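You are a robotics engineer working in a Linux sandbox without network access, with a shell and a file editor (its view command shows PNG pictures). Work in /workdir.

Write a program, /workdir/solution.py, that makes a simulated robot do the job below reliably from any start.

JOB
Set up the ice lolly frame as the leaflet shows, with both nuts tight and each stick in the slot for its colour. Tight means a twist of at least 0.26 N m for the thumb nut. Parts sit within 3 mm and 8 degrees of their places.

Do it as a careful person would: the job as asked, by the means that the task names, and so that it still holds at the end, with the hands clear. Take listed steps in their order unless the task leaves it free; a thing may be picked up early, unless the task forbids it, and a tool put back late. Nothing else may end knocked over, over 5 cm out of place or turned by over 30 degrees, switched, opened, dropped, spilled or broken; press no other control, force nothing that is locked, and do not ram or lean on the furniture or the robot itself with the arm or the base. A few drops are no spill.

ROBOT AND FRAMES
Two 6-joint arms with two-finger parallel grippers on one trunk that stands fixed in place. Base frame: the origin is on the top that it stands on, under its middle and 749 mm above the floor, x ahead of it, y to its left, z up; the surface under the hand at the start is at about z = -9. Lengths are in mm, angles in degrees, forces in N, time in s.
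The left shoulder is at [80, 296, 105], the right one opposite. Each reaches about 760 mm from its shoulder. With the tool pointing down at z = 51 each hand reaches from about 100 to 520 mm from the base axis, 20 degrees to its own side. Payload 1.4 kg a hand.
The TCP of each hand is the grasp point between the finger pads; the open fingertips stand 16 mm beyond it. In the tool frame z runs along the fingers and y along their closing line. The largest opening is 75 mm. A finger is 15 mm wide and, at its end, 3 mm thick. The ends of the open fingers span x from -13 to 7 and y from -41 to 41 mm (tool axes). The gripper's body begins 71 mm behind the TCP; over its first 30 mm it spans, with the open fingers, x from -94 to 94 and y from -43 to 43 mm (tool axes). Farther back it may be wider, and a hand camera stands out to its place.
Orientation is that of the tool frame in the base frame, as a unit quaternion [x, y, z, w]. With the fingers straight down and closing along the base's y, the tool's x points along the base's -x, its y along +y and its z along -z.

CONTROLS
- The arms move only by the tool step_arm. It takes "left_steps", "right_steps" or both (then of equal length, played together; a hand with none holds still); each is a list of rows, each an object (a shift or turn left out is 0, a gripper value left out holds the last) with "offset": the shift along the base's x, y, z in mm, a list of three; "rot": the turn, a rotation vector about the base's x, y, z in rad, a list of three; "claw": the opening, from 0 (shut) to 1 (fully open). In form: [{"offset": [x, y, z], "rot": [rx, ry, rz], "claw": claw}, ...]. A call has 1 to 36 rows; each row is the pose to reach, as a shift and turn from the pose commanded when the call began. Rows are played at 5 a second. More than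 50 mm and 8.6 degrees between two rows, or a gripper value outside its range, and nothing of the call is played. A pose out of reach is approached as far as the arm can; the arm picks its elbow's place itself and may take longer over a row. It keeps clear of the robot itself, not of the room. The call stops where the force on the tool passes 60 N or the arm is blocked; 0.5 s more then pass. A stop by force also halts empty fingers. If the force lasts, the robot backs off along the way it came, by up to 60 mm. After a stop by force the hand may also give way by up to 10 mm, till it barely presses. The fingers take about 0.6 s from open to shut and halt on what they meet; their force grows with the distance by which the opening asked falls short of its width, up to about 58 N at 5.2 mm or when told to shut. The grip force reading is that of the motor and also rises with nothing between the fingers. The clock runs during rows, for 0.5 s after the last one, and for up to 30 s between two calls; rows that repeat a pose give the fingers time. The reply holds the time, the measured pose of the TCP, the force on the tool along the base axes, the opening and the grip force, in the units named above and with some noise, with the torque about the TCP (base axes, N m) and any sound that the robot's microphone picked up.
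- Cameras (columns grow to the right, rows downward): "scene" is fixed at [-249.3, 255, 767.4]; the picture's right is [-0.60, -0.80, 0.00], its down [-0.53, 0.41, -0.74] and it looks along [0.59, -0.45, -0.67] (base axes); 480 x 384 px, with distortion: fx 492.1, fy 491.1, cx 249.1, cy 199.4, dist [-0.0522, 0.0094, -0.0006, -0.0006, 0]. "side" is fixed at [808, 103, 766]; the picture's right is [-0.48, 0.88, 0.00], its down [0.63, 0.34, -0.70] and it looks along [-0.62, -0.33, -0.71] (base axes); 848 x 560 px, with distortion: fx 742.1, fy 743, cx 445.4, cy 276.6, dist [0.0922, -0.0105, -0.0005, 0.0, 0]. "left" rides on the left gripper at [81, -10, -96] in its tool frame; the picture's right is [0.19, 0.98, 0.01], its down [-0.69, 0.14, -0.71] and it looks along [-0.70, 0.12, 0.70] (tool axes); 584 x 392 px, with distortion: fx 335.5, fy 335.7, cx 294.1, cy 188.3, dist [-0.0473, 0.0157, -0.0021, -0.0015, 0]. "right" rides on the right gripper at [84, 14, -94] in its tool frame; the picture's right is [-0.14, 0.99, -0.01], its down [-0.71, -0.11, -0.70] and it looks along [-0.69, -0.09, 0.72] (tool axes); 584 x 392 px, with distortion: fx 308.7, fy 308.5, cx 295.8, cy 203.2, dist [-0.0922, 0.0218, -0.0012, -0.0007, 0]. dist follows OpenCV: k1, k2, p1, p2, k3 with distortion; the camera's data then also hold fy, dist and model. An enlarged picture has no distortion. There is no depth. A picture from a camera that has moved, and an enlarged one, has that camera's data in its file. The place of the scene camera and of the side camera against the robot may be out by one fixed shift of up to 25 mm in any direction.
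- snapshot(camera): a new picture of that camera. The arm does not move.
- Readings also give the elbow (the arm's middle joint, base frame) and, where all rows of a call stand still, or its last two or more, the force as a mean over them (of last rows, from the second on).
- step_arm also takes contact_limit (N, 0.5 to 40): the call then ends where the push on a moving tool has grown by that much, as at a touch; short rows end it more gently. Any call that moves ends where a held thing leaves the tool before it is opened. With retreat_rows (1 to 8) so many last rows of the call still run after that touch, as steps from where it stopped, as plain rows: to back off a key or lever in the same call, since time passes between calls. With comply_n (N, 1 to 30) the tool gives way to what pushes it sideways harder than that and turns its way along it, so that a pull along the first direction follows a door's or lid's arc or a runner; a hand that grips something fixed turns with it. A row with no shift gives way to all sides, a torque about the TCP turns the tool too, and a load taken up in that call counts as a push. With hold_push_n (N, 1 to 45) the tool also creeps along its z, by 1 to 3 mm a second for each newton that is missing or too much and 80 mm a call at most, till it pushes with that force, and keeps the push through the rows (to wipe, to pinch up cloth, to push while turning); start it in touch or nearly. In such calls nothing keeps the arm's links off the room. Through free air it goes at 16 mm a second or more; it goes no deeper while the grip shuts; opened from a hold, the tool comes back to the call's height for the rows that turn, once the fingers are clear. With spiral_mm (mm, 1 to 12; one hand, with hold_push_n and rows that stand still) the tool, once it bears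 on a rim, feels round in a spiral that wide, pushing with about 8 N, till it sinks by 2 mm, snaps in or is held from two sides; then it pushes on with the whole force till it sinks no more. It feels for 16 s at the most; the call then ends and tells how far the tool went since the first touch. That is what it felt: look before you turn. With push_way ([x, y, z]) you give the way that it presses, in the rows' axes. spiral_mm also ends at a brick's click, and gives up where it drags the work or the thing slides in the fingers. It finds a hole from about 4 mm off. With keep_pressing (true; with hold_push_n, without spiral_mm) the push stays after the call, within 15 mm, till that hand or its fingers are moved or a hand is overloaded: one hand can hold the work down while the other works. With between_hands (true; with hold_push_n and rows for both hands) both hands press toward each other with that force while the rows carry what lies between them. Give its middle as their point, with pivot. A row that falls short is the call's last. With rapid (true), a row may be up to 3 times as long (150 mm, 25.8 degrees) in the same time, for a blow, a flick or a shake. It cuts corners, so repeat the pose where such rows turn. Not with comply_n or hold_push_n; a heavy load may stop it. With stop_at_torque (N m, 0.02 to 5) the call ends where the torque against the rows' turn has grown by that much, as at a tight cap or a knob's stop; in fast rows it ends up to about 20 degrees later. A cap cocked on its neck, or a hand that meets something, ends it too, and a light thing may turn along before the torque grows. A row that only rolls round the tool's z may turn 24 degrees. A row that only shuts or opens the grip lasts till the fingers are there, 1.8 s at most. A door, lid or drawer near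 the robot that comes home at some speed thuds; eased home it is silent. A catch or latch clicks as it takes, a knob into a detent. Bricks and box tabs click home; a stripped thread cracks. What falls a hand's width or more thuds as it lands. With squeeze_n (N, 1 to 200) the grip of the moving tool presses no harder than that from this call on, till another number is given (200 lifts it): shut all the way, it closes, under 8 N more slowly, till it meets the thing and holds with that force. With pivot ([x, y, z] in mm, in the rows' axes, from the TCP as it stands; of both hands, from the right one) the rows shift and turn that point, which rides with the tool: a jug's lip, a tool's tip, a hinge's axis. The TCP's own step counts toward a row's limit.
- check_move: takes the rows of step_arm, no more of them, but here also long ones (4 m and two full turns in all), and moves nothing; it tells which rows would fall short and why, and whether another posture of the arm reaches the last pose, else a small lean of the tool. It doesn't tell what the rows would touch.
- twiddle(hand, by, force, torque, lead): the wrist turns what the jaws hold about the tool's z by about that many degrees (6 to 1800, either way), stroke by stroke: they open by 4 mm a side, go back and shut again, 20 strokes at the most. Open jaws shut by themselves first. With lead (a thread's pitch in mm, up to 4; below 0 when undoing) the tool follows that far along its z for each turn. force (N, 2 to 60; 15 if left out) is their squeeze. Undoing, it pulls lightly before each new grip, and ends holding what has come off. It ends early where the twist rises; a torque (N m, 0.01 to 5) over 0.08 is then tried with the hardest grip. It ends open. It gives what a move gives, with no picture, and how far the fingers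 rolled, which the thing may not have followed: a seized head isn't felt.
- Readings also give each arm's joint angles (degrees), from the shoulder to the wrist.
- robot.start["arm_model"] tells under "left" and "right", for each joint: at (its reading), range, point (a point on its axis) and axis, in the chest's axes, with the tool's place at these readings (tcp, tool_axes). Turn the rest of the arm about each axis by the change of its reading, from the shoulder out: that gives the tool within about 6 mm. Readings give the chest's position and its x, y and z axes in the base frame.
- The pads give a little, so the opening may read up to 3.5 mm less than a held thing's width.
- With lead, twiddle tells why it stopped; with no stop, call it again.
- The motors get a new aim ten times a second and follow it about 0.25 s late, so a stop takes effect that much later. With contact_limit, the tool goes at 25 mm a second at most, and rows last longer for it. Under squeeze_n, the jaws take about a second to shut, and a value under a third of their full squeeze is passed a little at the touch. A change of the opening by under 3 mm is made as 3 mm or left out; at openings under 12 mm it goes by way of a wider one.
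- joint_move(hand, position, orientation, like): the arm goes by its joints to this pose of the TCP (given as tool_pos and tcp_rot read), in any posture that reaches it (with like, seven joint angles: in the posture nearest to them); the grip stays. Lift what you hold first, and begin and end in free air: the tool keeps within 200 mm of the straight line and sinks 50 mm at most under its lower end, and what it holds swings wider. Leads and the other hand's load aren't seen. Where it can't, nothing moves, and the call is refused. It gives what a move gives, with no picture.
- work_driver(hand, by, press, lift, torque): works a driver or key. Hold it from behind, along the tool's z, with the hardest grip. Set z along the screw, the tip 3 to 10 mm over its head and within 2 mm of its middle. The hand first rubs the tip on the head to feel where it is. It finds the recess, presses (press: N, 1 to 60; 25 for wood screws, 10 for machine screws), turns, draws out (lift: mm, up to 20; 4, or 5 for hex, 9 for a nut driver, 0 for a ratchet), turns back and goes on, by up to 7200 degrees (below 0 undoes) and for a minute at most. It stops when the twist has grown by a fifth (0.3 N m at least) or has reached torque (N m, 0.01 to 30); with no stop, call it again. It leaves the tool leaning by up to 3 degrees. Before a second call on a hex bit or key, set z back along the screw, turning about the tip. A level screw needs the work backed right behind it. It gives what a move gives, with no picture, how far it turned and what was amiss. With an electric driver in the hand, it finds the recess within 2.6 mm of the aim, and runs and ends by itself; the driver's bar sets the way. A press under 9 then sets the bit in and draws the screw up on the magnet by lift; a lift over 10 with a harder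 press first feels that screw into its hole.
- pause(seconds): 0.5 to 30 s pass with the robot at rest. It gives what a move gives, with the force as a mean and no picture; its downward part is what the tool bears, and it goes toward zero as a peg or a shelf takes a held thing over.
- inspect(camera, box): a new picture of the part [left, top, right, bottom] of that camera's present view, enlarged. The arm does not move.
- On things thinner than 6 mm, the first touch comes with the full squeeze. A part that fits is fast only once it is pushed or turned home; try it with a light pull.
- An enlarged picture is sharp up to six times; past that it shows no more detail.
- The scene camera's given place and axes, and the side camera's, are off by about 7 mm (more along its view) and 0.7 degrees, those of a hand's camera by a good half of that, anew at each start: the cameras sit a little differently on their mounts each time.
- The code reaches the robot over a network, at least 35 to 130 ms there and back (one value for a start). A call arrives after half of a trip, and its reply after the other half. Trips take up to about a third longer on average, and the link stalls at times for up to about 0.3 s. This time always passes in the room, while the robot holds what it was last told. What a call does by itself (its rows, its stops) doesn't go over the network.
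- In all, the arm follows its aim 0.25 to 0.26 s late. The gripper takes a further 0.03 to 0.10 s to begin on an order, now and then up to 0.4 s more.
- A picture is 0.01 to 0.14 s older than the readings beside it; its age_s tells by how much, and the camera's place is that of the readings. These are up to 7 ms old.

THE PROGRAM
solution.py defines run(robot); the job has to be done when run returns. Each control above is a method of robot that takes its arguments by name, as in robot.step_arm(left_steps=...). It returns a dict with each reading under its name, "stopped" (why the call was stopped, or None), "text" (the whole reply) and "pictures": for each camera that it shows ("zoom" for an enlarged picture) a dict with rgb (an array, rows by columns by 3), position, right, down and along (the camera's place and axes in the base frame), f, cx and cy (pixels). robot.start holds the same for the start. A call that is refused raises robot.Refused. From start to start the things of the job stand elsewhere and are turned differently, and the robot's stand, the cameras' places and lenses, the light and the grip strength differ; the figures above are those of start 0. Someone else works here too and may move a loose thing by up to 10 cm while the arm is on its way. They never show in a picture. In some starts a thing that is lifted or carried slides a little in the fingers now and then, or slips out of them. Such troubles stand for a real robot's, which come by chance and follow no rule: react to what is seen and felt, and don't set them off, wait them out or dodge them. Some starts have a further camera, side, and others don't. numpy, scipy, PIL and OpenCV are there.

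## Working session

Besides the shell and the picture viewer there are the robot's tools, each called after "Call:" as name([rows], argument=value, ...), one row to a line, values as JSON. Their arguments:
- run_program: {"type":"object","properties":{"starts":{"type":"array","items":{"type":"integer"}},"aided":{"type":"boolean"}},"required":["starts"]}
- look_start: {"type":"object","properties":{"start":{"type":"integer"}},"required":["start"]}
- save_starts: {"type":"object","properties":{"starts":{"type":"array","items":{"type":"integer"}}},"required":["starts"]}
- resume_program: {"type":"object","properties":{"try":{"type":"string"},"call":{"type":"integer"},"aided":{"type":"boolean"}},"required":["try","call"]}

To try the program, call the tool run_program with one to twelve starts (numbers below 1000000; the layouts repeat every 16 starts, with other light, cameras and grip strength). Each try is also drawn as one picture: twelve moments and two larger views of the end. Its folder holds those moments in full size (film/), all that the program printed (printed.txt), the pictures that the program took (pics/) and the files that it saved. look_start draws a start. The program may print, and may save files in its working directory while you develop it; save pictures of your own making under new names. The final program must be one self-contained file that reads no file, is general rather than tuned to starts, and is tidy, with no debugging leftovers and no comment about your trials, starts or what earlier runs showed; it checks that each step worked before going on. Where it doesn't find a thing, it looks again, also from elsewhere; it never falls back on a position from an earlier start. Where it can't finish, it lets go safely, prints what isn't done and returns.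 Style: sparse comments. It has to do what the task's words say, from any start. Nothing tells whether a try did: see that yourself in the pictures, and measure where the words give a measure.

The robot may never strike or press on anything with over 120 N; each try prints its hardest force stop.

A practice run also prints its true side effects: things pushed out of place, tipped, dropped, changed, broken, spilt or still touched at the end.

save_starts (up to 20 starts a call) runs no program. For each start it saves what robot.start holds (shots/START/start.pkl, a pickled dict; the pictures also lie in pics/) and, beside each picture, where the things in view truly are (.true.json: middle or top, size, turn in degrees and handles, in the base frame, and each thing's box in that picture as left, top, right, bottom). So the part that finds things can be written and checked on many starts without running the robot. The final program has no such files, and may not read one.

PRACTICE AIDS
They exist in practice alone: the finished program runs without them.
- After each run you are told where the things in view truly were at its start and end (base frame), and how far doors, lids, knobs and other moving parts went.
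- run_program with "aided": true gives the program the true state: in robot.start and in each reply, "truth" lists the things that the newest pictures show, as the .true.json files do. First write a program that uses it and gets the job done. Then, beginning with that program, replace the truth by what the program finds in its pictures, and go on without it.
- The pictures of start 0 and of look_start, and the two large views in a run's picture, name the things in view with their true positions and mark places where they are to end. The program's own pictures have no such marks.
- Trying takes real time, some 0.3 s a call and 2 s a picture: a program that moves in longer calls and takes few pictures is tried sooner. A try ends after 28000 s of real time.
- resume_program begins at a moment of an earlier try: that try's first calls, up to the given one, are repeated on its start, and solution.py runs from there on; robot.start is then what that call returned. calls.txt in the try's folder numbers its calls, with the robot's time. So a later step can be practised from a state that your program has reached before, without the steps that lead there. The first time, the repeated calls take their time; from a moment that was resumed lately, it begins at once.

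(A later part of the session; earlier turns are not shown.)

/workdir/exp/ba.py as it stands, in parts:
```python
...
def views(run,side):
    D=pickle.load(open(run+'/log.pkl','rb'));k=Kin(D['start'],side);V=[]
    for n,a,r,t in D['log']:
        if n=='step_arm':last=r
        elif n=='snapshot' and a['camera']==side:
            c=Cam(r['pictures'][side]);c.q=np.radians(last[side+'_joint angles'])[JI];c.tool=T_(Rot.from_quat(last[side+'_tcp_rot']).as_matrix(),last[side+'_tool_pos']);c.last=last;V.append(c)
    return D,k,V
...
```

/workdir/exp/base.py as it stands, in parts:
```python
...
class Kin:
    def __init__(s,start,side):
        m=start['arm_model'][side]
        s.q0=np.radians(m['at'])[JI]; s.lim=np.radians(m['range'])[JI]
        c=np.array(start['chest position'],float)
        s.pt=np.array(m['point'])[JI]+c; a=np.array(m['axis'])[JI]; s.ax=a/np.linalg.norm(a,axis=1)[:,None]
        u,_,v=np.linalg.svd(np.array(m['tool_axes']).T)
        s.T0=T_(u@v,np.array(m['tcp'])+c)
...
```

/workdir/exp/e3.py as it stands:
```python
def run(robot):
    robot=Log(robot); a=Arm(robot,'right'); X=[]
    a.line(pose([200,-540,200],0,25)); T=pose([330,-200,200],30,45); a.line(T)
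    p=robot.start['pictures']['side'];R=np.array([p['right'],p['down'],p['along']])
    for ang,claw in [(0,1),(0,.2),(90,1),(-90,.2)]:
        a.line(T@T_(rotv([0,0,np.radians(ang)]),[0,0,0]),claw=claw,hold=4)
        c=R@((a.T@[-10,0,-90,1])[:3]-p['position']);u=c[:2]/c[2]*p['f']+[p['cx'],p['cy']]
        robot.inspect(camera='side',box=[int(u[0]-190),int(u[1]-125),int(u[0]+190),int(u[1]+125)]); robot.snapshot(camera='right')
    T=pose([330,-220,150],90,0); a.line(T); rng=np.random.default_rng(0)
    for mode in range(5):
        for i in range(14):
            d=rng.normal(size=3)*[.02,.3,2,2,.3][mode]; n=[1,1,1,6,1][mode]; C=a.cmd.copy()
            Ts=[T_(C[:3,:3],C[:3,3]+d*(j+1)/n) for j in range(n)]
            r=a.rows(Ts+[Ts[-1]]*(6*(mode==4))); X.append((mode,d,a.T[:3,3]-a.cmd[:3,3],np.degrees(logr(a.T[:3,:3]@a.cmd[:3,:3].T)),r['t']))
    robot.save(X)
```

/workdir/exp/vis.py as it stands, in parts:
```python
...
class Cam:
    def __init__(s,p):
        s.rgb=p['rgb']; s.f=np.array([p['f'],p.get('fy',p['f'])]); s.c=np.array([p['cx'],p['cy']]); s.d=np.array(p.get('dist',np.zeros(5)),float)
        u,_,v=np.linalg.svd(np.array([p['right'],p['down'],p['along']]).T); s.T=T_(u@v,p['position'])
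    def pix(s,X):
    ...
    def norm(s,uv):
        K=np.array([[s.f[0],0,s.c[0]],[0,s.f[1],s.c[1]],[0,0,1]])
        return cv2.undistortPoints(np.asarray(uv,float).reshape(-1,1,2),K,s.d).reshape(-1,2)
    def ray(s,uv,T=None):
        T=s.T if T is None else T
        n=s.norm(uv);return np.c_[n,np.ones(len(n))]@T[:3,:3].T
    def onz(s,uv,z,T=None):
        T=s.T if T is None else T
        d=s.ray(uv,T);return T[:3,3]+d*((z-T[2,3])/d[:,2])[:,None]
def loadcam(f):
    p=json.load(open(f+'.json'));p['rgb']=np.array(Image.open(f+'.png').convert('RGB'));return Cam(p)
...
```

View /tmp/a.png

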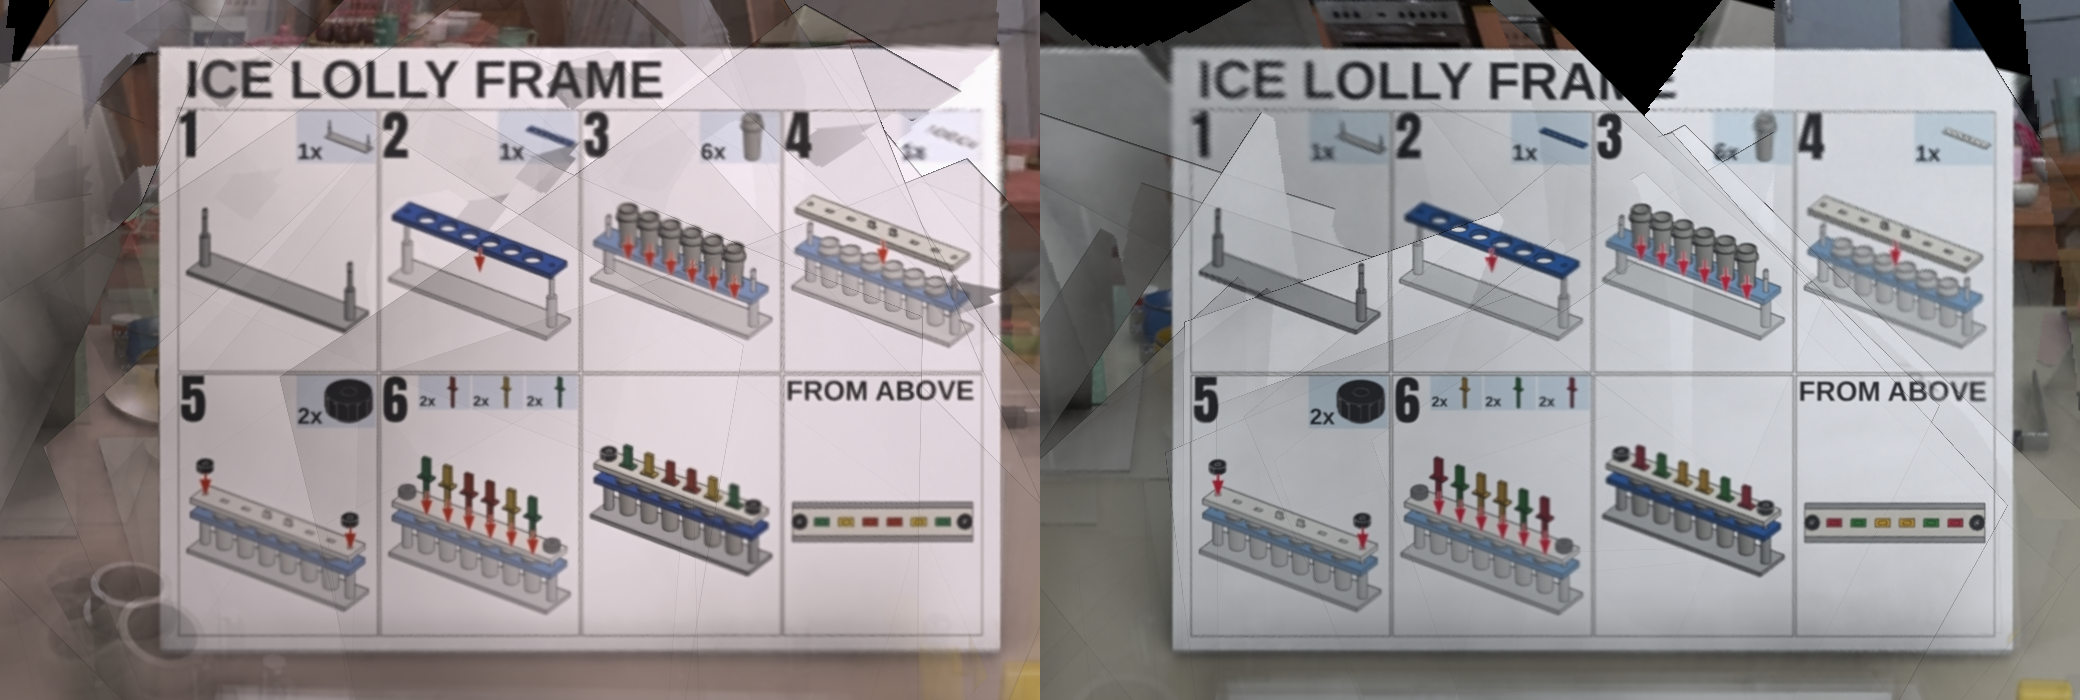

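```bash
cd /workdir; df -h . | tail -1
python3 - <<'E'
exec(open('exp/base.py').read());exec(open('exp/vis.py').read())
c=loadcam('shots/0/pics/000_side');c.T[:3,3]+=[13,4,-7]
print(c.onz([(611,262),(690,262),(650,294),(376,222),(508,265)],-9),c.onz([(408,186),(526,228),(376,214)],10))
for u in [(680,170),(733,5)]:
    d=c.ray([u])[0];t=-c.T[1,3]/d[1];print(c.T[:3,3]+t*d, c.T[:3,3]-c.T[0,3]/d[0]*d)
c=loadcam('shots/12/pics/000_scene')
for u in [(140,170),(100,100),(78,68),(68,20)]:
    d=c.ray([u])[0];t=-c.T[1,3]/d[1];print(c.T[:3,3]+t*d)
E
cat > src/a_geom.py <<'E'
"""Sets up the ice lolly frame: rack, moulds, cover, thumb nuts, then the sticks as the leaflet shows.

Lengths are in mm and angles in degrees. Poses are 4 x 4 matrices in a frame that has the base's x and y
and the table top at z = 0. Each arm is calibrated against the parts with its own hand camera.
"""
from functools import cached_property
from itertools import product

import cv2
import numpy as np
from numpy.linalg import inv, norm
from scipy.ndimage import gaussian_filter1d, maximum_filter
from scipy.spatial import ConvexHull
from scipy.spatial.transform import Rotation

# Nominal sizes of the kit; its common scale is measured.
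POST_X, POST_TOP, RACK_Z, MOULD_Z, COVER_Z, COVER_TOP, STICK_Z = 143, 114.4, 64, 14, 91, 101, 36
PLACES = 42 * (np.arange(6) - 2.5)
HUES = {"red": 2, "yellow": 46, "green": 138, "blue": 222}
COLOURS = ("red", "yellow", "green")


class Trouble(Exception):
    """A step did not work."""


# ---------------------------------------------------------------- geometry

def frame(shift=(0, 0, 0), turn=(0, 0, 0)):
    shift, turn = np.broadcast_arrays(np.array(shift, float), np.radians(turn))
    pose = np.tile(np.eye(4), shift.shape[:-1] + (1, 1))
    pose[..., :3, :3] = Rotation.from_rotvec(turn.reshape(-1, 3).copy()).as_matrix().reshape(shift.shape + (3,))
    pose[..., :3, 3] = shift
    return pose


def twist(x):
    return frame(x[..., :3], x[..., 3:])


def untwist(pose):
    turn = Rotation.from_matrix(pose[..., :3, :3].reshape(-1, 3, 3)).as_rotvec(degrees=True)
    return np.concatenate([pose[..., :3, 3], turn.reshape(pose.shape[:-2] + (3,))], -1)


def spin(angle):
    return frame(turn=np.multiply.outer(angle, (0, 0, 1)))


def up(height):
    return frame(np.multiply.outer(height, (0, 0, 1)))


def carry(pose, points):
    return np.asarray(points) @ pose[..., :3, :3].swapaxes(-1, -2) + pose[..., None, :3, 3]


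def heading(vector):
    return np.degrees(np.arctan2(vector[..., 1], vector[..., 0]))


def lean(pose):
    return np.degrees(np.arccos(np.clip(pose[2, 2], -1, 1)))


def between(a, b, step, turn=6):
    """Poses along the straight way from a to b, without a."""
    shift, rot = b[:3, 3] - a[:3, 3], untwist(inv(a) @ b)[3:]
    n = int(max(norm(shift) / step, norm(rot) / turn)) + 1
    part = np.arange(1, n + 1)[:, None] / n
    return frame(part * shift) @ a @ frame(turn=part * rot)


# Edge samples are rows of: point, tangent, how far the visible edge may lie from it.

def line(a, b, slack, step=4.0):
    a, b = np.array(a, float), np.array(b, float)
    n = max(3, int(norm(b - a) / step))
    part = (np.arange(n)[:, None] + 0.7) / (n + 0.4)
    return np.c_[a + part * (b - a), np.tile([*(b - a) / norm(b - a), slack], (n, 1))]


def ring(x, z, radius, slack=0.05):
    a = np.linspace(0, 2 * np.pi, int(16 + radius), endpoint=False)
    return np.c_[x + radius * np.cos(a), radius * np.sin(a), z + 0 * a, -np.sin(a), np.cos(a), 0 * a, slack + 0 * a]


def oblong(x, z, a, b, slack=0.05, step=2.5):
    corners = [(x - a, -b, z), (x + a, -b, z), (x + a, b, z), (x - a, b, z)]
    return np.vstack([line(corners[i - 1], corners[i], slack, step) for i in range(4)])


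class Solid:
    """A convex body."""

    def __init__(self, corners, edges=()):
        self.corners = np.array(corners, float)
        self.planes = np.unique(ConvexHull(self.corners).equations.round(5), axis=0)
        self.fixed = np.vstack([np.zeros((0, 7)), *edges])

    def edges(self, eye):
        return self.fixed

    def distance(self, points):
        return (points @ self.planes[:, :3].T + self.planes[:, 3]).max(-1)

    def hides(self, eye, points, grow):
        outside = self.planes[:, :3] @ eye + self.planes[:, 3] - grow
        rate = (points - eye) @ self.planes[:, :3].T + 1e-9
        cross = -outside / rate
        return np.where(rate < 0, cross, 0).max(-1) < np.where(rate > 0, cross, 1).min(-1)


def block(a, b, z0, z1, slack=None, step=4.0, x=0):
    corners = list(product((x - a, x + a), (-b, b), (z0, z1)))
    if slack is None:
        return Solid(corners)
    edges = [oblong(x, z1, a, b, slack, step), oblong(x, z0, a, b, slack + 0.5, 2.5 * step)]
    if z1 - z0 > 15:
        edges += [line(low, high, slack, step) for low, high in zip(corners[::2], corners[1::2])]
    return Solid(corners, edges)


class Round(Solid):
    def __init__(self, z0, z1, r0, r1=None, x=0, rims=(0.3, 0.05), slack=0.05):
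        self.x, self.slack, self.ends = x, slack, ((z0, r0), (z1, r1 or r0))
        angles = np.linspace(0, 2 * np.pi, 16, endpoint=False)
        super().__init__([(x + r * np.cos(a), r * np.sin(a), z) for z, r in self.ends for a in angles],
                         [ring(x, z, r, rim) for (z, r), rim in zip(self.ends, rims) if rim])

    def edges(self, eye):
        (z0, r0), (z1, r1) = self.ends
        away = eye[:2] - (self.x, 0)
        cosine = (r0 + (r1 - r0) * (eye[2] - z0) / (z1 - z0)) / norm(away)
        if z1 - z0 < 6 or abs(cosine) > 0.95:
            return self.fixed
        sides = np.arctan2(away[1], away[0]) + np.arccos(cosine) * np.array([-1, 1])
        return np.vstack([self.fixed] + [line(*[(self.x + r * np.cos(a), r * np.sin(a), z) for z, r in self.ends],
                                              self.slack, 2.5) for a in sides])


PAGE = frame(turn=(60, 0, 0))
PLAN_VIEW = PAGE @ frame((151.2, 69.2, 0))
PLAN_SCALE = 0.289


def page_lines():
    ends = [((u, 12.5, 0), (u, 275, 0)) for u in (-201, -100.6, 0, 100.6, 201)]
    ends += [((-201, w, 0), (201, w, 0)) for w in (12.5, 143.7, 275, 306.5)]
    ends += [((u, 5, 0), (u, 306, 0)) for u in (-210, 210)]
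    plan = [line(*carry(PLAN_VIEW, [(-45, w, 0), (45, w, 0)]), 0.8) for w in (-10, 10)]
    return plan + [line(*carry(PAGE, pair), 0.8, 8) for pair in ends]


POST_HOLES = [ring(x, 10, 4.65) for x in (-POST_X, POST_X)]
SHAPES = {
    "stand": ([block(156, 34, 0, 8, 0.5, 5)] + [solid for x in (-POST_X, POST_X) for solid in (
        Round(8, 64, 8, x=x), Round(64, 100, 3.9, x=x, rims=()), Round(100, 113.4, 4, x=x, rims=(0.2, 0.3), slack=0.1))], []),
    "rack": ([block(155.9, 23.9, 0, 10, 0.2)], POST_HOLES + [ring(x, 10, 16.25, 0.1) for x in PLACES]),
    "cover": ([block(156, 24, 0, 10, 0.05)], POST_HOLES + [oblong(x, 10, 7, 3.5) for x in PLACES]),
    "mould": ([Round(0, 60, 12.55, 15.5, rims=(), slack=0.15), Round(60, 63, 19.26, rims=(0.3, 0.2)), Round(63, 77, 16.5)],
              [ring(0, 77, 13.3)]),
    "nut": ([Round(4, 15.85, 13.5, rims=(0.6, 0.05), slack=0.4)], [ring(0, 15.85, 4.3)]),
    "stick": ([block(5, 1.5, 0, 65, 0.35, 3), block(13, 7, 65, 68, 0.35, 2.5), block(7.3, 2.3, 68, 100, 0.35, 2.5)], []),
    "holder": ([block(104, 16, 0, 36), block(104, 24, 0, 6)], []),
    "leaflet": ([Solid([(x, y, z) for x in (-210, 210) for y, z in ((0, 0), (153.3, 265.5), (190, 0))])], page_lines()),
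}


class Thing:
    def __init__(self, kind, pose, colour=None):
        self.kind, self.pose, self.colour = kind, pose, colour
        self.solids, self.marks = SHAPES[kind]
        self.seat = None

    def __str__(self):
        return f"{self.colour} {self.kind}" if self.colour else self.kind


# Cross-sections of a finger: tool z, its far edge in tool x, its thickness.
FINGER = ((16, -6, 3), (-5, -24, 7), (-25, -41, 12), (-40, -54, 18), (-56, -97, 26), (-65, -97, 26))


def finger_corners(width, side, sections):
    return [(x, side * (width / 2 + y), z) for z, far, thick in sections for x in (far, 7) for y in (0, thick)]


def hand_solids(width):
    fingers = [Solid(finger_corners(width, side, part)) for side in (-1, 1) for part in (FINGER[:4], FINGER[3:])]
    return fingers + [block(53, max(45, width / 2 + 28), -95, -62, x=-45)]


def hand_balls(width, camera):
    """The hand's surface as rows of centre and radius, in the tool frame."""
    heights, fars, thicks = np.array(FINGER[::-1]).T
    balls = []
    for z in (16, 12, 8, 3, -3, -10, -18, -27, -36, -46, -56):
        far, thick = np.interp(z, heights, fars), np.interp(z, heights, thicks)
        xs = np.linspace(far, 7, int((7 - far) / (6 if z > 0 else 11)) + 1)
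        for side in (-1, 1):
            balls += [(x, side * (width / 2 + thick), z, 0) for x in xs] + [(x, side * width / 2, z, 0) for x in (far, 7)]
    balls += [(x, y, -77, 15) for x in np.linspace(-85, -5, 5) for y in (-34, -11, 11, 34)]
    balls += [(-44, 0, z, 42) for z in (-120, -170)]
    balls += [(*camera + (9, 0, -9), 21), (camera[0] / 2, camera[1] / 2, camera[2] - 14, 14)]
    return np.array(balls)
E
cat > src/b_arm.py <<'E'


# ---------------------------------------------------------------- arms

JOINTS = [0, 1, 3, 4, 5, 6]
# Spread of the arm's errors: joint zeros, sag, play by direction, play by load, camera, base, five links.
SPREAD = np.array([[1, 1, 1, 3, 3, 3], [0.01, 0.15, 0.15, 0.7, 0.7, 0.7], [0.04] * 6, [0.001, 0.03, 0.001, 0.1, 0.1, 0.1],
                   [3, 3, 3, 0.3, 0.3, 0.3], [7, 4, 9, 0.5, 1, 0.3]] + [[0.4, 0.4, 0.4, 0.08, 0.08, 0.08]] * 5).ravel()


class Arm:
    def __init__(self, robot, side):
        self.robot, self.side = robot, side
        start = robot.start
        model, chest = start["arm_model"][side], np.array(start["chest position"])
        self.zero, self.limits = np.array(model["at"])[JOINTS], np.array(model["range"])[JOINTS].T
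        self.points = np.array(model["point"])[JOINTS] + chest
        axes = np.array(model["axis"])[JOINTS]
        self.axes = axes / norm(axes, axis=1, keepdims=True)
        self.tool_zero = axes_frame(model["tcp"] + chest, model["tool_axes"])
        self.errors = np.zeros(SPREAD.size)
        self.calibrated = False
        self.q, self.play = self.zero.copy(), np.zeros(6)
        self.held, self.in_hand, self.width = None, None, 75
        self.read(start)
        self.aim = self.q.copy()
        self.lens = robot.snapshot(camera=side)["pictures"][side]
        self.mount = inv(self.chain(self.q)[0]) @ picture_pose(self.lens)

    def chain(self, q, links=None):
        """Tool pose, joint axes and joint points for one posture or many."""
        turns = frame(turn=(q - self.zero)[..., None] * self.axes)
        if links is not None:
            turns = twist(links) @ turns
        turns[..., :3, 3] += self.points - (turns[..., :3, :3] @ self.points[..., None])[..., 0]
        for i in range(1, 6):
            turns[..., i, :, :] = turns[..., i - 1, :, :] @ turns[..., i, :, :]
        axes, points = ((turns[..., :3, :3] @ v[..., None])[..., 0] for v in (self.axes, self.points))
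        return turns[..., 5, :, :] @ self.tool_zero, axes, points + turns[..., :3, 3]

    def loads(self, q):
        """Rough gravity torque at each joint, in N m."""
        tool, axes, points = self.chain(q)
        centres = (points + np.roll(points, -1, -2)) / 2
        centres[..., 5, :] = carry(tool, [(-30, 0, -95)])[..., 0, :]
        weights = np.triu(np.tile([0, 15, 10, 4.5, 4, 8], (6, 1))) / 1000
        moments = weights @ centres - weights.sum(1)[:, None] * points
        return (np.cross(moments, (0, 0, -1)) * axes).sum(-1)

    def true_chain(self, q, play=0, errors=None):
        e = (self.errors if errors is None else errors).reshape(-1, 6)
        load = self.loads(q)
        return self.chain(q + e[0] + e[1] * load + e[2] * play + e[3] * np.tanh(load / 0.05), e[5:])

    def eye(self, errors=None):
        return self.mount @ twist((self.errors if errors is None else errors)[24:30])

    @property
    def tool(self):
        return self.true_chain(self.q, self.play)[0]

    def solve(self, poses, q=None, chain=None, rounds=14):
        """Joint angles for tool poses, and how far they stay within their limits."""
        chain = chain or self.true_chain
        if q is None:
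            q = np.zeros(poses.shape[:-2] + (6,)) + (0, 15, 70, 65, 90, 0)
            q[..., 0] = heading(carry(poses, [(-44, 0, -165)])[..., 0, :] - self.points[0]) * np.sign(self.axes[0, 2])
            tool, axes, _ = chain(q)
            sense = np.sign((axes[..., 5, :] * tool[..., :3, 2]).sum(-1))
            q[..., 5] = sense * heading((inv(tool) @ poses)[..., :3, 0])
        for _ in range(rounds):
            tool, axes, points = chain(q)
            miss = np.concatenate([(poses - tool)[..., :3, 3] / 5, untwist(poses @ inv(tool))[..., 3:]], -1)
            slope = np.concatenate([np.radians(np.cross(axes, tool[..., None, :3, 3] - points)) / 5, axes], -1)
            step = np.linalg.solve(slope @ slope.swapaxes(-1, -2) + 1e-4 * np.eye(6), slope @ miss[..., None])[..., 0]
            q = q + step / np.maximum(1, abs(step).max(-1, keepdims=True) / 25)
            if abs(miss).max() < 0.01:
                break
        q[..., 5] = (q[..., 5] + 180) % 360 - 180
        room = np.minimum(q - self.limits[0], self.limits[1] - q).min(-1)
        return q, np.where(norm(miss, axis=-1) < 0.1, room, -99)

    def read(self, reply):
        self.reply = reply
        angles = np.array(reply[f"{self.side}_joint angles"])[JOINTS]
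        turn = Rotation.from_quat(reply[f"{self.side}_tcp_rot"]).as_rotvec(degrees=True)
        pose = frame(reply[f"{self.side}_tool_pos"], turn)
        pose = pose @ frame(turn=untwist(inv(pose) @ self.chain(angles)[0])[3:] / 2)
        self.reach(self.solve(pose, angles, self.chain)[0])
        self.width = reply[f"{self.side}_gripper_width"]
        if self.held:
            self.held.pose = self.tool @ self.in_hand

    def reach(self, q):
        self.play = np.clip(self.play + (q - self.q) / 0.15, -1, 1)
        self.q = q

    def run(self, path, width=None, **options):
        """Plays joint postures as rows; returns why the arm stopped early, if it did."""
        path = np.atleast_2d(path)
        widths = np.broadcast_to(width, len(path))
        for first in range(0, len(path), 36):
            part, origin = path[first:first + 36], self.chain(self.aim)[0]
            rows = []
            for pose, opening in zip(self.chain(part)[0], widths[first:]):
                row = {"offset": (pose - origin)[:3, 3].tolist(), "rot": np.radians(untwist(pose @ inv(origin))[3:]).tolist()}
                rows.append(row if opening is None else dict(row, claw=float(np.clip(opening / 75, 0, 1))))
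            reply = self.robot.step_arm(**{f"{self.side}_steps": rows}, **options)
            if not reply["stopped"]:
                for q in part[:-1]:
                    self.reach(np.where(abs(q - part[-1]) > 0.5, q, self.q))
            self.read(reply)
            if reply["stopped"]:
                note("stopped", self.side, reply["stopped"])  #D
                self.aim = self.q.copy()
                return reply["stopped"]
            self.aim = part[-1]
        return None

    def sweep(self, a, b, step=32, turn=7.5):
        """Postures from a to b, without a, close enough to be rows."""
        tools = self.chain(np.linspace(a, b, 9))[0]
        moves = untwist(inv(tools[:-1]) @ tools[1:])
        n = int(8 * max(norm(moves[:, :3], axis=1).max() / step, norm(moves[:, 3:], axis=1).max() / turn)) + 1
        return np.linspace(a, b, n + 1)[1:]

    def follow(self, poses, width=None, **options):
        path, room = self.solve(poses, np.tile(self.aim, (len(poses), 1)))
        if room.min() < -2:
            raise Trouble(f"the {self.side} arm does not reach")
        return self.run(np.clip(path, *self.limits), width, **options)

    def glide(self, pose, step=8, width=None, **options):
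        return self.follow(between(self.true_chain(self.aim)[0], pose, step), width, **options)

    def settle(self, pose, points=((0, 0, 10),), within=0.5, tries=6):
        """Nudges the tool until the given points of it lie, in plan, where the pose puts them; returns the last aim."""
        aim = self.true_chain(self.aim)[0]
        for attempt in range(tries):
            miss = (carry(pose, points) - carry(self.tool, points)) * (1, 1, 0.5)
            if norm(miss, axis=1).max() < within * (1 + attempt / tries):
                break
            aim = aim @ twist(0.7 * np.clip(untwist(inv(self.tool) @ pose), -3, 3))
            self.follow(aim[None])
        note("   settle", attempt, (carry(pose, points) - carry(self.tool, points)).ravel())  #D
        return aim

    def jaws(self, width, force=200):
        self.run([self.aim] * 3, width, squeeze_n=force)

    def look(self, points=None, zoom=5.5):
        """An undistorted picture of the whole view, or one enlarged around the points."""
        size = np.array(self.lens["rgb"].shape[1::-1])
        middle, half = size / 2, size / 2
        if points is not None:
            local = carry(inv(self.tool @ self.eye()), points)
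            flat = np.clip(local[:, :2] / np.maximum(local[:, 2:], 10), -1.2, 1.2)
            flat *= 1 + self.lens.get("dist", [0])[0] * (flat ** 2).sum(1, keepdims=True)
            pixels = np.clip(flat * self.lens["f"] + (self.lens["cx"], self.lens["cy"]), 0, size)
            half = half * np.clip(((np.ptp(pixels, axis=0) + 24) / size).max(), 1 / zoom, 1)
            middle = np.clip((pixels.min(0) + pixels.max(0)) / 2, half, size - half)
        box = np.round([*middle - half, *middle + half]).astype(int).tolist()
        return View(self.robot.inspect(camera=self.side, box=box)["pictures"]["zoom"], self)


def axes_frame(position, axes):
    return frame(position, Rotation.from_matrix(np.array(axes).T).as_rotvec(degrees=True))


def picture_pose(picture):
    return axes_frame(picture["position"], [picture[axis] for axis in ("right", "down", "along")])
E
cat > src/c_vision.py <<'E'


# ---------------------------------------------------------------- vision

class View:
    """A picture of a hand camera, with the state of its arm."""

    def __init__(self, picture, arm):
        self.rgb, self.f, self.centre = picture["rgb"], picture["f"], np.array([picture["cx"], picture["cy"]])
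        self.size = np.array(self.rgb.shape[1::-1])
        self.arm, self.play, self.hand = arm, arm.play, hand_solids(arm.width)
        self.q = arm.solve(picture_pose(picture) @ inv(arm.mount), arm.q, arm.chain)[0]
        self.pose = arm.true_chain(self.q, self.play)[0] @ arm.eye()

    def project(self, points):
        local = carry(inv(self.pose), points)
        depth = np.maximum(local[..., 2], 1)
        return local[..., :2] / depth[..., None] * self.f + self.centre, depth

    def inside(self, pixels, border=3):
        return ((pixels > border) & (pixels < self.size - 1 - border)).all(-1)

    def rays(self, pixels):
        return np.c_[(pixels - self.centre) / self.f, np.ones(len(pixels))]

    def on_level(self, pixels, z):
        rays = self.rays(pixels) @ self.pose[:3, :3].T
        return self.pose[:3, 3] + rays * (z - self.pose[2, 3]) / np.minimum(rays[:, 2:], -0.01)

    def at(self, image, pixels):
        x, y = np.moveaxis(np.clip(pixels + 0.5, 0, self.size - 1).astype(int), -1, 0)
        return image[y, x]

    def behind_hand(self, points):
        eye = self.arm.eye()
        local = carry(eye @ inv(self.pose), points)
        return np.any([solid.hides(eye[:3, 3], local, 1.2 if self.arm.calibrated else 4) for solid in self.hand], 0)

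    @cached_property
    def clear(self):
        """Where the picture shows the room and not the hand."""
        grid = np.stack(np.meshgrid(*(np.arange(2, n, 5) for n in self.size)), -1)
        hidden = self.behind_hand(carry(self.pose, 400 * self.rays(grid.reshape(-1, 2))))
        return cv2.resize(np.uint8(hidden.reshape(grid.shape[:2])), tuple(self.size.tolist())) == 0

    @cached_property
    def smooth(self):
        return cv2.GaussianBlur(self.rgb.astype(np.float32), (0, 0), 0.9)

    @cached_property
    def paint(self):
        """For each colour, how clearly each pixel has it."""
        hue, saturation, value = cv2.split(cv2.cvtColor(self.smooth / 255, cv2.COLOR_RGB2HSV))
        strong = np.clip((saturation - 0.35) / 0.2, 0, 1) * (value > 0.1)
        width = {"red": 18, "yellow": 14, "green": 45, "blue": 30}
        return {name: strong * np.clip((width[name] - abs((hue - h + 180) % 360 - 180)) / 6, 0, 1) for name, h in HUES.items()}

    @cached_property
    def edge_distance(self):
        """Distance to the nearest edge, for each of twelve directions."""
        gx, gy = (cv2.Sobel(self.smooth, cv2.CV_32F, i, 1 - i) for i in (1, 0))
        best = (gx ** 2 + gy ** 2).argmax(2)[..., None]
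        gx, gy = (np.take_along_axis(g, best, 2)[..., 0] * 8 for g in (gx, gy))
        noise = max(float(np.percentile(np.hypot(gx, gy), 35)), 20)
        edges = cv2.Canny(gx.astype(np.int16), gy.astype(np.int16), 2.2 * noise, 4 * noise, L2gradient=True) > 0
        along = np.degrees(np.arctan2(gy, gx)) + 90
        return np.array([cv2.distanceTransform(np.uint8(~(edges & (abs((along - a + 90) % 180 - 90) < 19))), cv2.DIST_L2, 3)
                         for a in range(0, 180, 15)])

    def trace(self, edges, moves=np.eye(4)):
        """Pixels, directions and pixels per mm of edge samples."""
        pixels, depth = self.project(carry(moves, edges[:, :3]))
        along = self.project(carry(moves, edges[:, :3] + 0.1 * edges[:, 3:6]))[0] - pixels
        return pixels, along / (norm(along, axis=-1, keepdims=True) + 1e-9), self.f / depth

    def agreement(self, edges, reach, moves=np.eye(4)):
        pixels, along, zoom = self.trace(edges, moves)
        x, y = np.moveaxis(np.clip(pixels + 0.5, 0, self.size - 1).astype(int), -1, 0)
        distance = self.edge_distance[np.round(heading(along) / 15).astype(int) % 12, y, x]
        return np.where(self.inside(pixels), 1 - np.minimum(distance / np.hypot(reach, 1.5 * edges[:, 6] * zoom), 1) ** 2, 0.25)

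    def match(self, edges, reach):
        """Finds the picture's edge across each sample: the samples found, their pixels, normals and spreads."""
        pixels, along, zoom = self.trace(edges)
        normals, slack = along[:, ::-1] * (-1, 1), edges[:, 6] * zoom
        steps = np.arange(-12, 12.1, 0.5)
        grid = pixels[:, None] + steps[:, None] * normals[:, None]
        image = self.rgb.astype(np.float32)
        profile = sum(cv2.remap(image, np.float32(grid + shift * along[:, None]), None, cv2.INTER_LINEAR,
                                borderMode=cv2.BORDER_REPLICATE) for shift in (-1.2, 0, 1.2)) / 3
        slope = norm(gaussian_filter1d(profile, 1.5, axis=1, order=1), axis=2)
        before, peak, after = slope[:, :-2], slope[:, 1:-1], slope[:, 2:]
        near = steps[1:-1] / np.hypot(reach, 1.5 * slack)[:, None]
        merit = np.sqrt(peak) * np.exp(-near ** 2) * ((peak > before) & (peak >= after) & (peak > 1.3) & (abs(near) < 1.3))
        found = np.flatnonzero(merit.max(1) > 0)
        best = merit.argmax(1)[found]
        a, b, c = before[found, best], peak[found, best], after[found, best]
        offset = steps[best + 1] + 0.25 * (a - c) / (a - 2 * b + c)
        return found, pixels[found] + offset[:, None] * normals[found], normals[found], np.hypot(0.25, slack[found])

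    def residuals(self, points, pixels, normals, spread, reach=0):
        """Robustly weighted misses of matched points, and their slopes against a shift of each point."""
        now, depth = self.project(points)
        miss = ((now - pixels) * normals).sum(1)
        slope = np.c_[self.f * normals, -((now - self.centre) * normals).sum(1)] / depth[:, None] @ self.pose[:3, :3].T
        weight = 0.4 / spread / np.sqrt(1 + miss ** 2 / (spread ** 2 + (reach / 3) ** 2))
        return miss * weight, slope * weight[:, None]


def about(origin, points, slope):
    """Slopes against a shift and a turn about the origin."""
    return np.c_[slope, np.radians(np.cross(points - origin, slope))]


class World:
    """What stands on the table, and how it is told from pictures."""

    def __init__(self):
        self.things, self.scale = [], 1.0
        self.random = np.random.default_rng(1)

    def all(self, kind):
        return [thing for thing in self.things if thing.kind == kind]

    def size(self, thing):
        return 1.0 if thing.kind == "leaflet" else self.scale

    def placing(self, thing):
        return thing.pose @ np.diag([self.size(thing)] * 3 + [1])

    def corners(self, thing):
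        return carry(self.placing(thing), np.vstack([solid.corners for solid in thing.solids]))

    def hidden(self, eye, points, things, grow):
        hidden = np.zeros(len(points), bool)
        for thing in things:
            local = carry(inv(self.placing(thing)), np.vstack([eye, points]))
            for solid in thing.solids:
                hidden |= solid.hides(local[0], local[1:], grow)
        return hidden

    def outline(self, view, thing):
        """The edge samples of a thing that the view should show."""
        eye, placing = view.pose[:3, 3], self.placing(thing)
        edges = np.vstack([solid.edges(carry(inv(placing), [eye])[0]) for solid in thing.solids] + thing.marks)
        edges = np.c_[carry(placing, edges[:, :3]), edges[:, 3:6] @ thing.pose[:3, :3].T, edges[:, 6]]
        edges = edges[view.inside(view.project(edges[:, :3])[0])]
        if len(edges):
            edges = edges[~(view.behind_hand(edges[:, :3]) | self.hidden(eye, edges[:, :3], [thing], -0.1))]
            edges = edges[~self.hidden(eye, edges[:, :3], [other for other in self.things if other is not thing], 0.8)]
        return edges

    def quality(self, views, thing):
        """The share of a thing's outline that the views bear out; None if they hardly show its place."""
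        marks = np.concatenate([view.agreement(self.outline(view, thing), 2) for view in views])
        return marks.mean() if len(marks) >= 20 else None

    def search(self, clouds, pivot, root):
        """The motion, about the pivot and within the spread given by root, that best lays samples on edges."""
        clouds = [(view, self.random.permutation(edges)[:max(50, 170 // len(clouds))]) for view, edges in clouds]

        def moves(z):
            return pivot @ twist(z @ root.T) @ inv(pivot)

        def score(z, reach):
            move = moves(z)
            marks = np.concatenate([view.agreement(edges, reach, move) for view, edges in clouds], -1)
            return marks.mean(-1) - 0.003 * (z ** 2).sum(-1)

        drift = 1000 * np.concatenate([view.trace(edges, moves(np.eye(6) / 1000))[0] - view.trace(edges)[0]
                                       for view, edges in clouds], 1)
        ways, gains, _ = np.linalg.svd(drift.reshape(6, -1) / np.sqrt(drift.shape[1]), full_matrices=False)
        reach = 3.0
        while (count := np.maximum(1, 6 * gains / reach).prod()) > 3000:
            reach *= 1.2
        z = np.vstack([np.zeros(6), 1.3 * self.random.normal(size=(int(100 + 2 * count), 6)) * (gains > reach / 6) @ ways.T])
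        marks = score(z, 1.5 * reach)
        marks[0] = 1
        keep = int(np.clip(count / 20, 6, 60))
        while reach > 0.7:
            z = z[np.argsort(-marks)[:keep]]
            steps = self.random.normal(size=(len(z), 36, 6)) * np.minimum(0.4, 0.45 * reach / (gains + 1e-6)) @ ways.T
            steps[:, 0] = 0
            marks = score(z[:, None] + steps, max(2, 1.2 * reach))
            z, marks = z + steps[np.arange(len(z)), marks.argmax(1)], marks.max(1)
            reach, keep = 0.72 * reach, max(4, int(0.7 * keep))
        return moves(z[marks.argmax()])

    def fit(self, views, thing, spread, pivot=None, search=True):
        """Moves a thing to where the views show it, within the spread of shifts and turns about the pivot."""
        pivot, prior, spread = thing.pose if pivot is None else pivot, thing.pose, np.array(spread, float)
        clouds = [(view, edges) for view in views if len(edges := self.outline(view, thing)) >= 8]
        if not clouds:
            return 0
        if search:
            thing.pose = self.search(clouds, pivot, np.diag(spread)) @ prior
        axes = np.kron(np.eye(2), pivot[:3, :3])
        for reach in (3.5, 2.5, 1.5):
            matches = []
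            for view, _ in clouds:
                if len(edges := self.outline(view, thing)):
                    found, *seen = view.match(edges, reach)
                    matches.append((view, carry(inv(thing.pose), edges[found, :3]), seen))
            for _ in range(4):
                x = untwist(inv(pivot) @ thing.pose @ inv(prior) @ pivot)
                curve, pull = np.diag(spread ** -2), x / spread ** 2
                for view, local, seen in matches:
                    points = carry(thing.pose, local)
                    miss, slope = view.residuals(points, *seen, reach)
                    slope = about((pivot @ twist(x))[:3, 3], points, slope) @ axes
                    curve, pull = curve + slope.T @ slope, pull + slope.T @ miss
                thing.pose = pivot @ twist(x - np.linalg.solve(curve, pull)) @ inv(pivot) @ prior
        thing.sd = np.sqrt(np.diag(inv(curve)))  #D
        return self.quality(views, thing) or 0

    def spots(self, views, kind, colour, grid):
        """Places on the grid where the views show the dark or coloured patch of a small part, best first."""
        total, count = np.zeros(grid.shape[:2]), np.zeros(grid.shape[:2])
        if kind == "stick":
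            inner, outer = np.array([(0, 0, z) for z in range(46, 104, 5)]), np.array([(0, 0, z) for z in (24, 112, 118)])
        else:
            z, r_in, r_out = (77, 9, 16.5) if kind == "mould" else (13, 9, 24)
            inner, outer = ring(0, z, r_in)[::3, :3], ring(0, z, r_out)[::4, :3]
        for view in views:
            pixels, depth = view.project(grid[:, :, None] + self.scale * np.vstack([inner, outer]))
            seen = (view.inside(pixels) & view.at(view.clear, pixels) & (depth < 1.9 * view.f)).all(-1)
            values = view.at(view.paint[colour] if colour else view.smooth.max(2), pixels)
            within, around = values[..., :len(inner)], values[..., len(inner):]
            if colour:
                mark = within.mean(-1) - 0.5 * around.mean(-1)
            else:
                mark = 1 - np.percentile(within, 80, axis=-1) / (np.percentile(around, 25, axis=-1) + 1)
            total, count = total + seen * np.maximum(mark, 0), count + seen
        marks = total / (count + 0.7)
        peaks = (marks == maximum_filter(marks, 9)) & (marks > (0.25 if colour else 0.12))
        return grid[peaks][np.argsort(-marks[peaks])]


class Calibration:
    """Fits the errors of one arm, the kit's scale and the places of the things to that arm's pictures."""

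    def __init__(self, world, arm, anchored):
        self.world, self.arm, self.anchored = world, arm, anchored
        self.views, self.matches, self.jitter = [], [], np.zeros((0, 6))
        self.covariance = np.diag(SPREAD ** 2)
        self.anchors = {thing: thing.pose for thing in world.things}

    def cameras(self, views, jitter):
        """Camera poses, and their shifts and turns (own axes) against the arm's errors and the joints' jitter."""
        q, play = np.array([view.q for view in views]) + jitter, np.array([view.play for view in views])

        def poses(change):
            errors = self.arm.errors + change[6:]
            return self.arm.true_chain(q + change[:6], play, errors)[0] @ self.arm.eye(errors)

        now = poses(np.zeros(6 + SPREAD.size))
        slopes = 1000 * np.stack([untwist(inv(now) @ poses(change)) for change in np.eye(6 + SPREAD.size) / 1000], -1)
        return now, slopes[..., 6:], slopes[..., :6]

    def landmarks(self):
        return [thing for thing in self.world.things if thing.kind != "holder"]

    def measure(self, view, reach):
        matches = []
        for thing in self.landmarks():
            edges = self.world.outline(view, thing)
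            if len(edges) >= 12 and view.agreement(edges, reach + 1).mean() > 0.4:
                found, *seen = view.match(edges, reach)
                matches.append((thing, carry(inv(self.world.placing(thing)), edges[found, :3]), seen))
        return matches

    def add(self, view):
        """Takes a picture in if the known things are found in it."""
        edges = np.vstack([self.world.outline(view, thing) for thing in self.landmarks()])
        if len(edges) < 60:
            return False
        slope, expected = self.cameras([view], 0)[1][0], view.pose
        loose = 3 if len(self.views) < 3 else 0.7
        root = np.linalg.cholesky(slope @ self.covariance @ slope.T + np.diag([loose] * 3 + [loose / 5] * 3) ** 2)
        move = self.world.search([(view, edges)], view.pose, root)
        view.pose = inv(move) @ view.pose
        edges = np.vstack([self.world.outline(view, thing) for thing in self.landmarks()])
        note("calib view", len(self.views), len(edges), view.agreement(edges, 3).mean(), untwist(inv(expected) @ view.pose))  #D
        if len(edges) < 60 or view.agreement(edges, 3).mean() < 0.55:
            view.pose = expected
            return False
        self.views.append(view)
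        self.jitter = np.vstack([self.jitter, np.zeros(6)])
        self.matches.append(self.measure(view, 3))
        self.adjust((300, 30, 3))
        self.matches[-1] = self.measure(view, 2)
        self.adjust((2, 1))
        return True

    def polish(self):
        self.matches = [self.measure(view, 1.8) for view in self.views]
        self.adjust((1, 0, 0))

    def adjust(self, reaches):
        world, things, n = self.world, self.landmarks(), SPREAD.size
        first_view = n + 1 + 3 * len(things)
        spread = np.r_[SPREAD, 1e-5 if self.anchored else 0.05, np.full(3 * len(things), 0.7 if self.anchored else 20),
                       np.full(self.jitter.size, 0.05)]
        for reach in reaches:
            poses, by_error, by_jitter = self.cameras(self.views, self.jitter)
            strayed = [np.r_[(t.pose - self.anchors[t])[:2, 3], untwist(t.pose @ inv(self.anchors[t]))[5]]
                       if self.anchored else np.zeros(3) for t in things]
            curve = np.diag(spread ** -2)
            pull = curve @ np.r_[self.arm.errors, 0 if self.anchored else world.scale - 1, np.ravel(strayed), self.jitter.ravel()]
            for i, (view, matches) in enumerate(zip(self.views, self.matches)):
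                view.pose = poses[i]
                for thing, local, seen in matches:
                    points, origin = carry(world.placing(thing), local), thing.pose[:3, 3]
                    miss, slope = view.residuals(points, *seen, reach)
                    camera = -about(view.pose[:3, 3], points, slope) @ np.kron(np.eye(2), view.pose[:3, :3])
                    growth = (slope * (points - origin)).sum(1) / world.scale * (thing.kind != "leaflet")
                    rows = np.c_[camera @ by_error[i], growth, about(origin, points, slope)[:, (0, 1, 5)], camera @ by_jitter[i]]
                    at = np.r_[:n + 1, n + 1 + 3 * things.index(thing) + np.arange(3), first_view + 6 * i + np.arange(6)]
                    curve[np.ix_(at, at)] += rows.T @ rows
                    pull[at] += rows.T @ miss
            covariance = inv(curve)
            step = -covariance @ pull
            self.covariance = covariance[:n, :n]
            self.arm.errors = self.arm.errors + step[:n]
            world.scale += step[n]
            self.jitter = self.jitter + step[first_view:].reshape(-1, 6)
            for thing, (x, y, yaw) in zip(things, step[n + 1:first_view].reshape(-1, 3)):
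                origin = thing.pose[:3, 3]
                thing.pose = frame(origin + (x, y, 0), (0, 0, yaw)) @ frame(-origin) @ thing.pose
        for view, pose in zip(self.views, self.cameras(self.views, self.jitter)[0]):
            view.pose = pose
E
```

```text
/dev/vda        252G  1.9G   80G   3% /
[[  15.17  -52.03   -9.  ]
 [ -39.13   48.68   -9.  ]
 [  50.69   17.65   -9.  ]
 [ 104.33 -404.2    -9.  ]
 [  92.78 -182.46   -9.  ]] [[  23.75 -392.84   10.  ]
 [  25.87 -185.14   10.  ]
 [ 106.31 -401.44   10.  ]]
[-34.83   0.   143.73] [  0.     4.36 168.77]
[-72.88   0.   352.83] [  0.     8.72 385.94]
[-69.08   0.   238.33]
[-165.61    0.    496.07]
[-211.63    0.    594.59]
[-213.42    0.    708.92]
```

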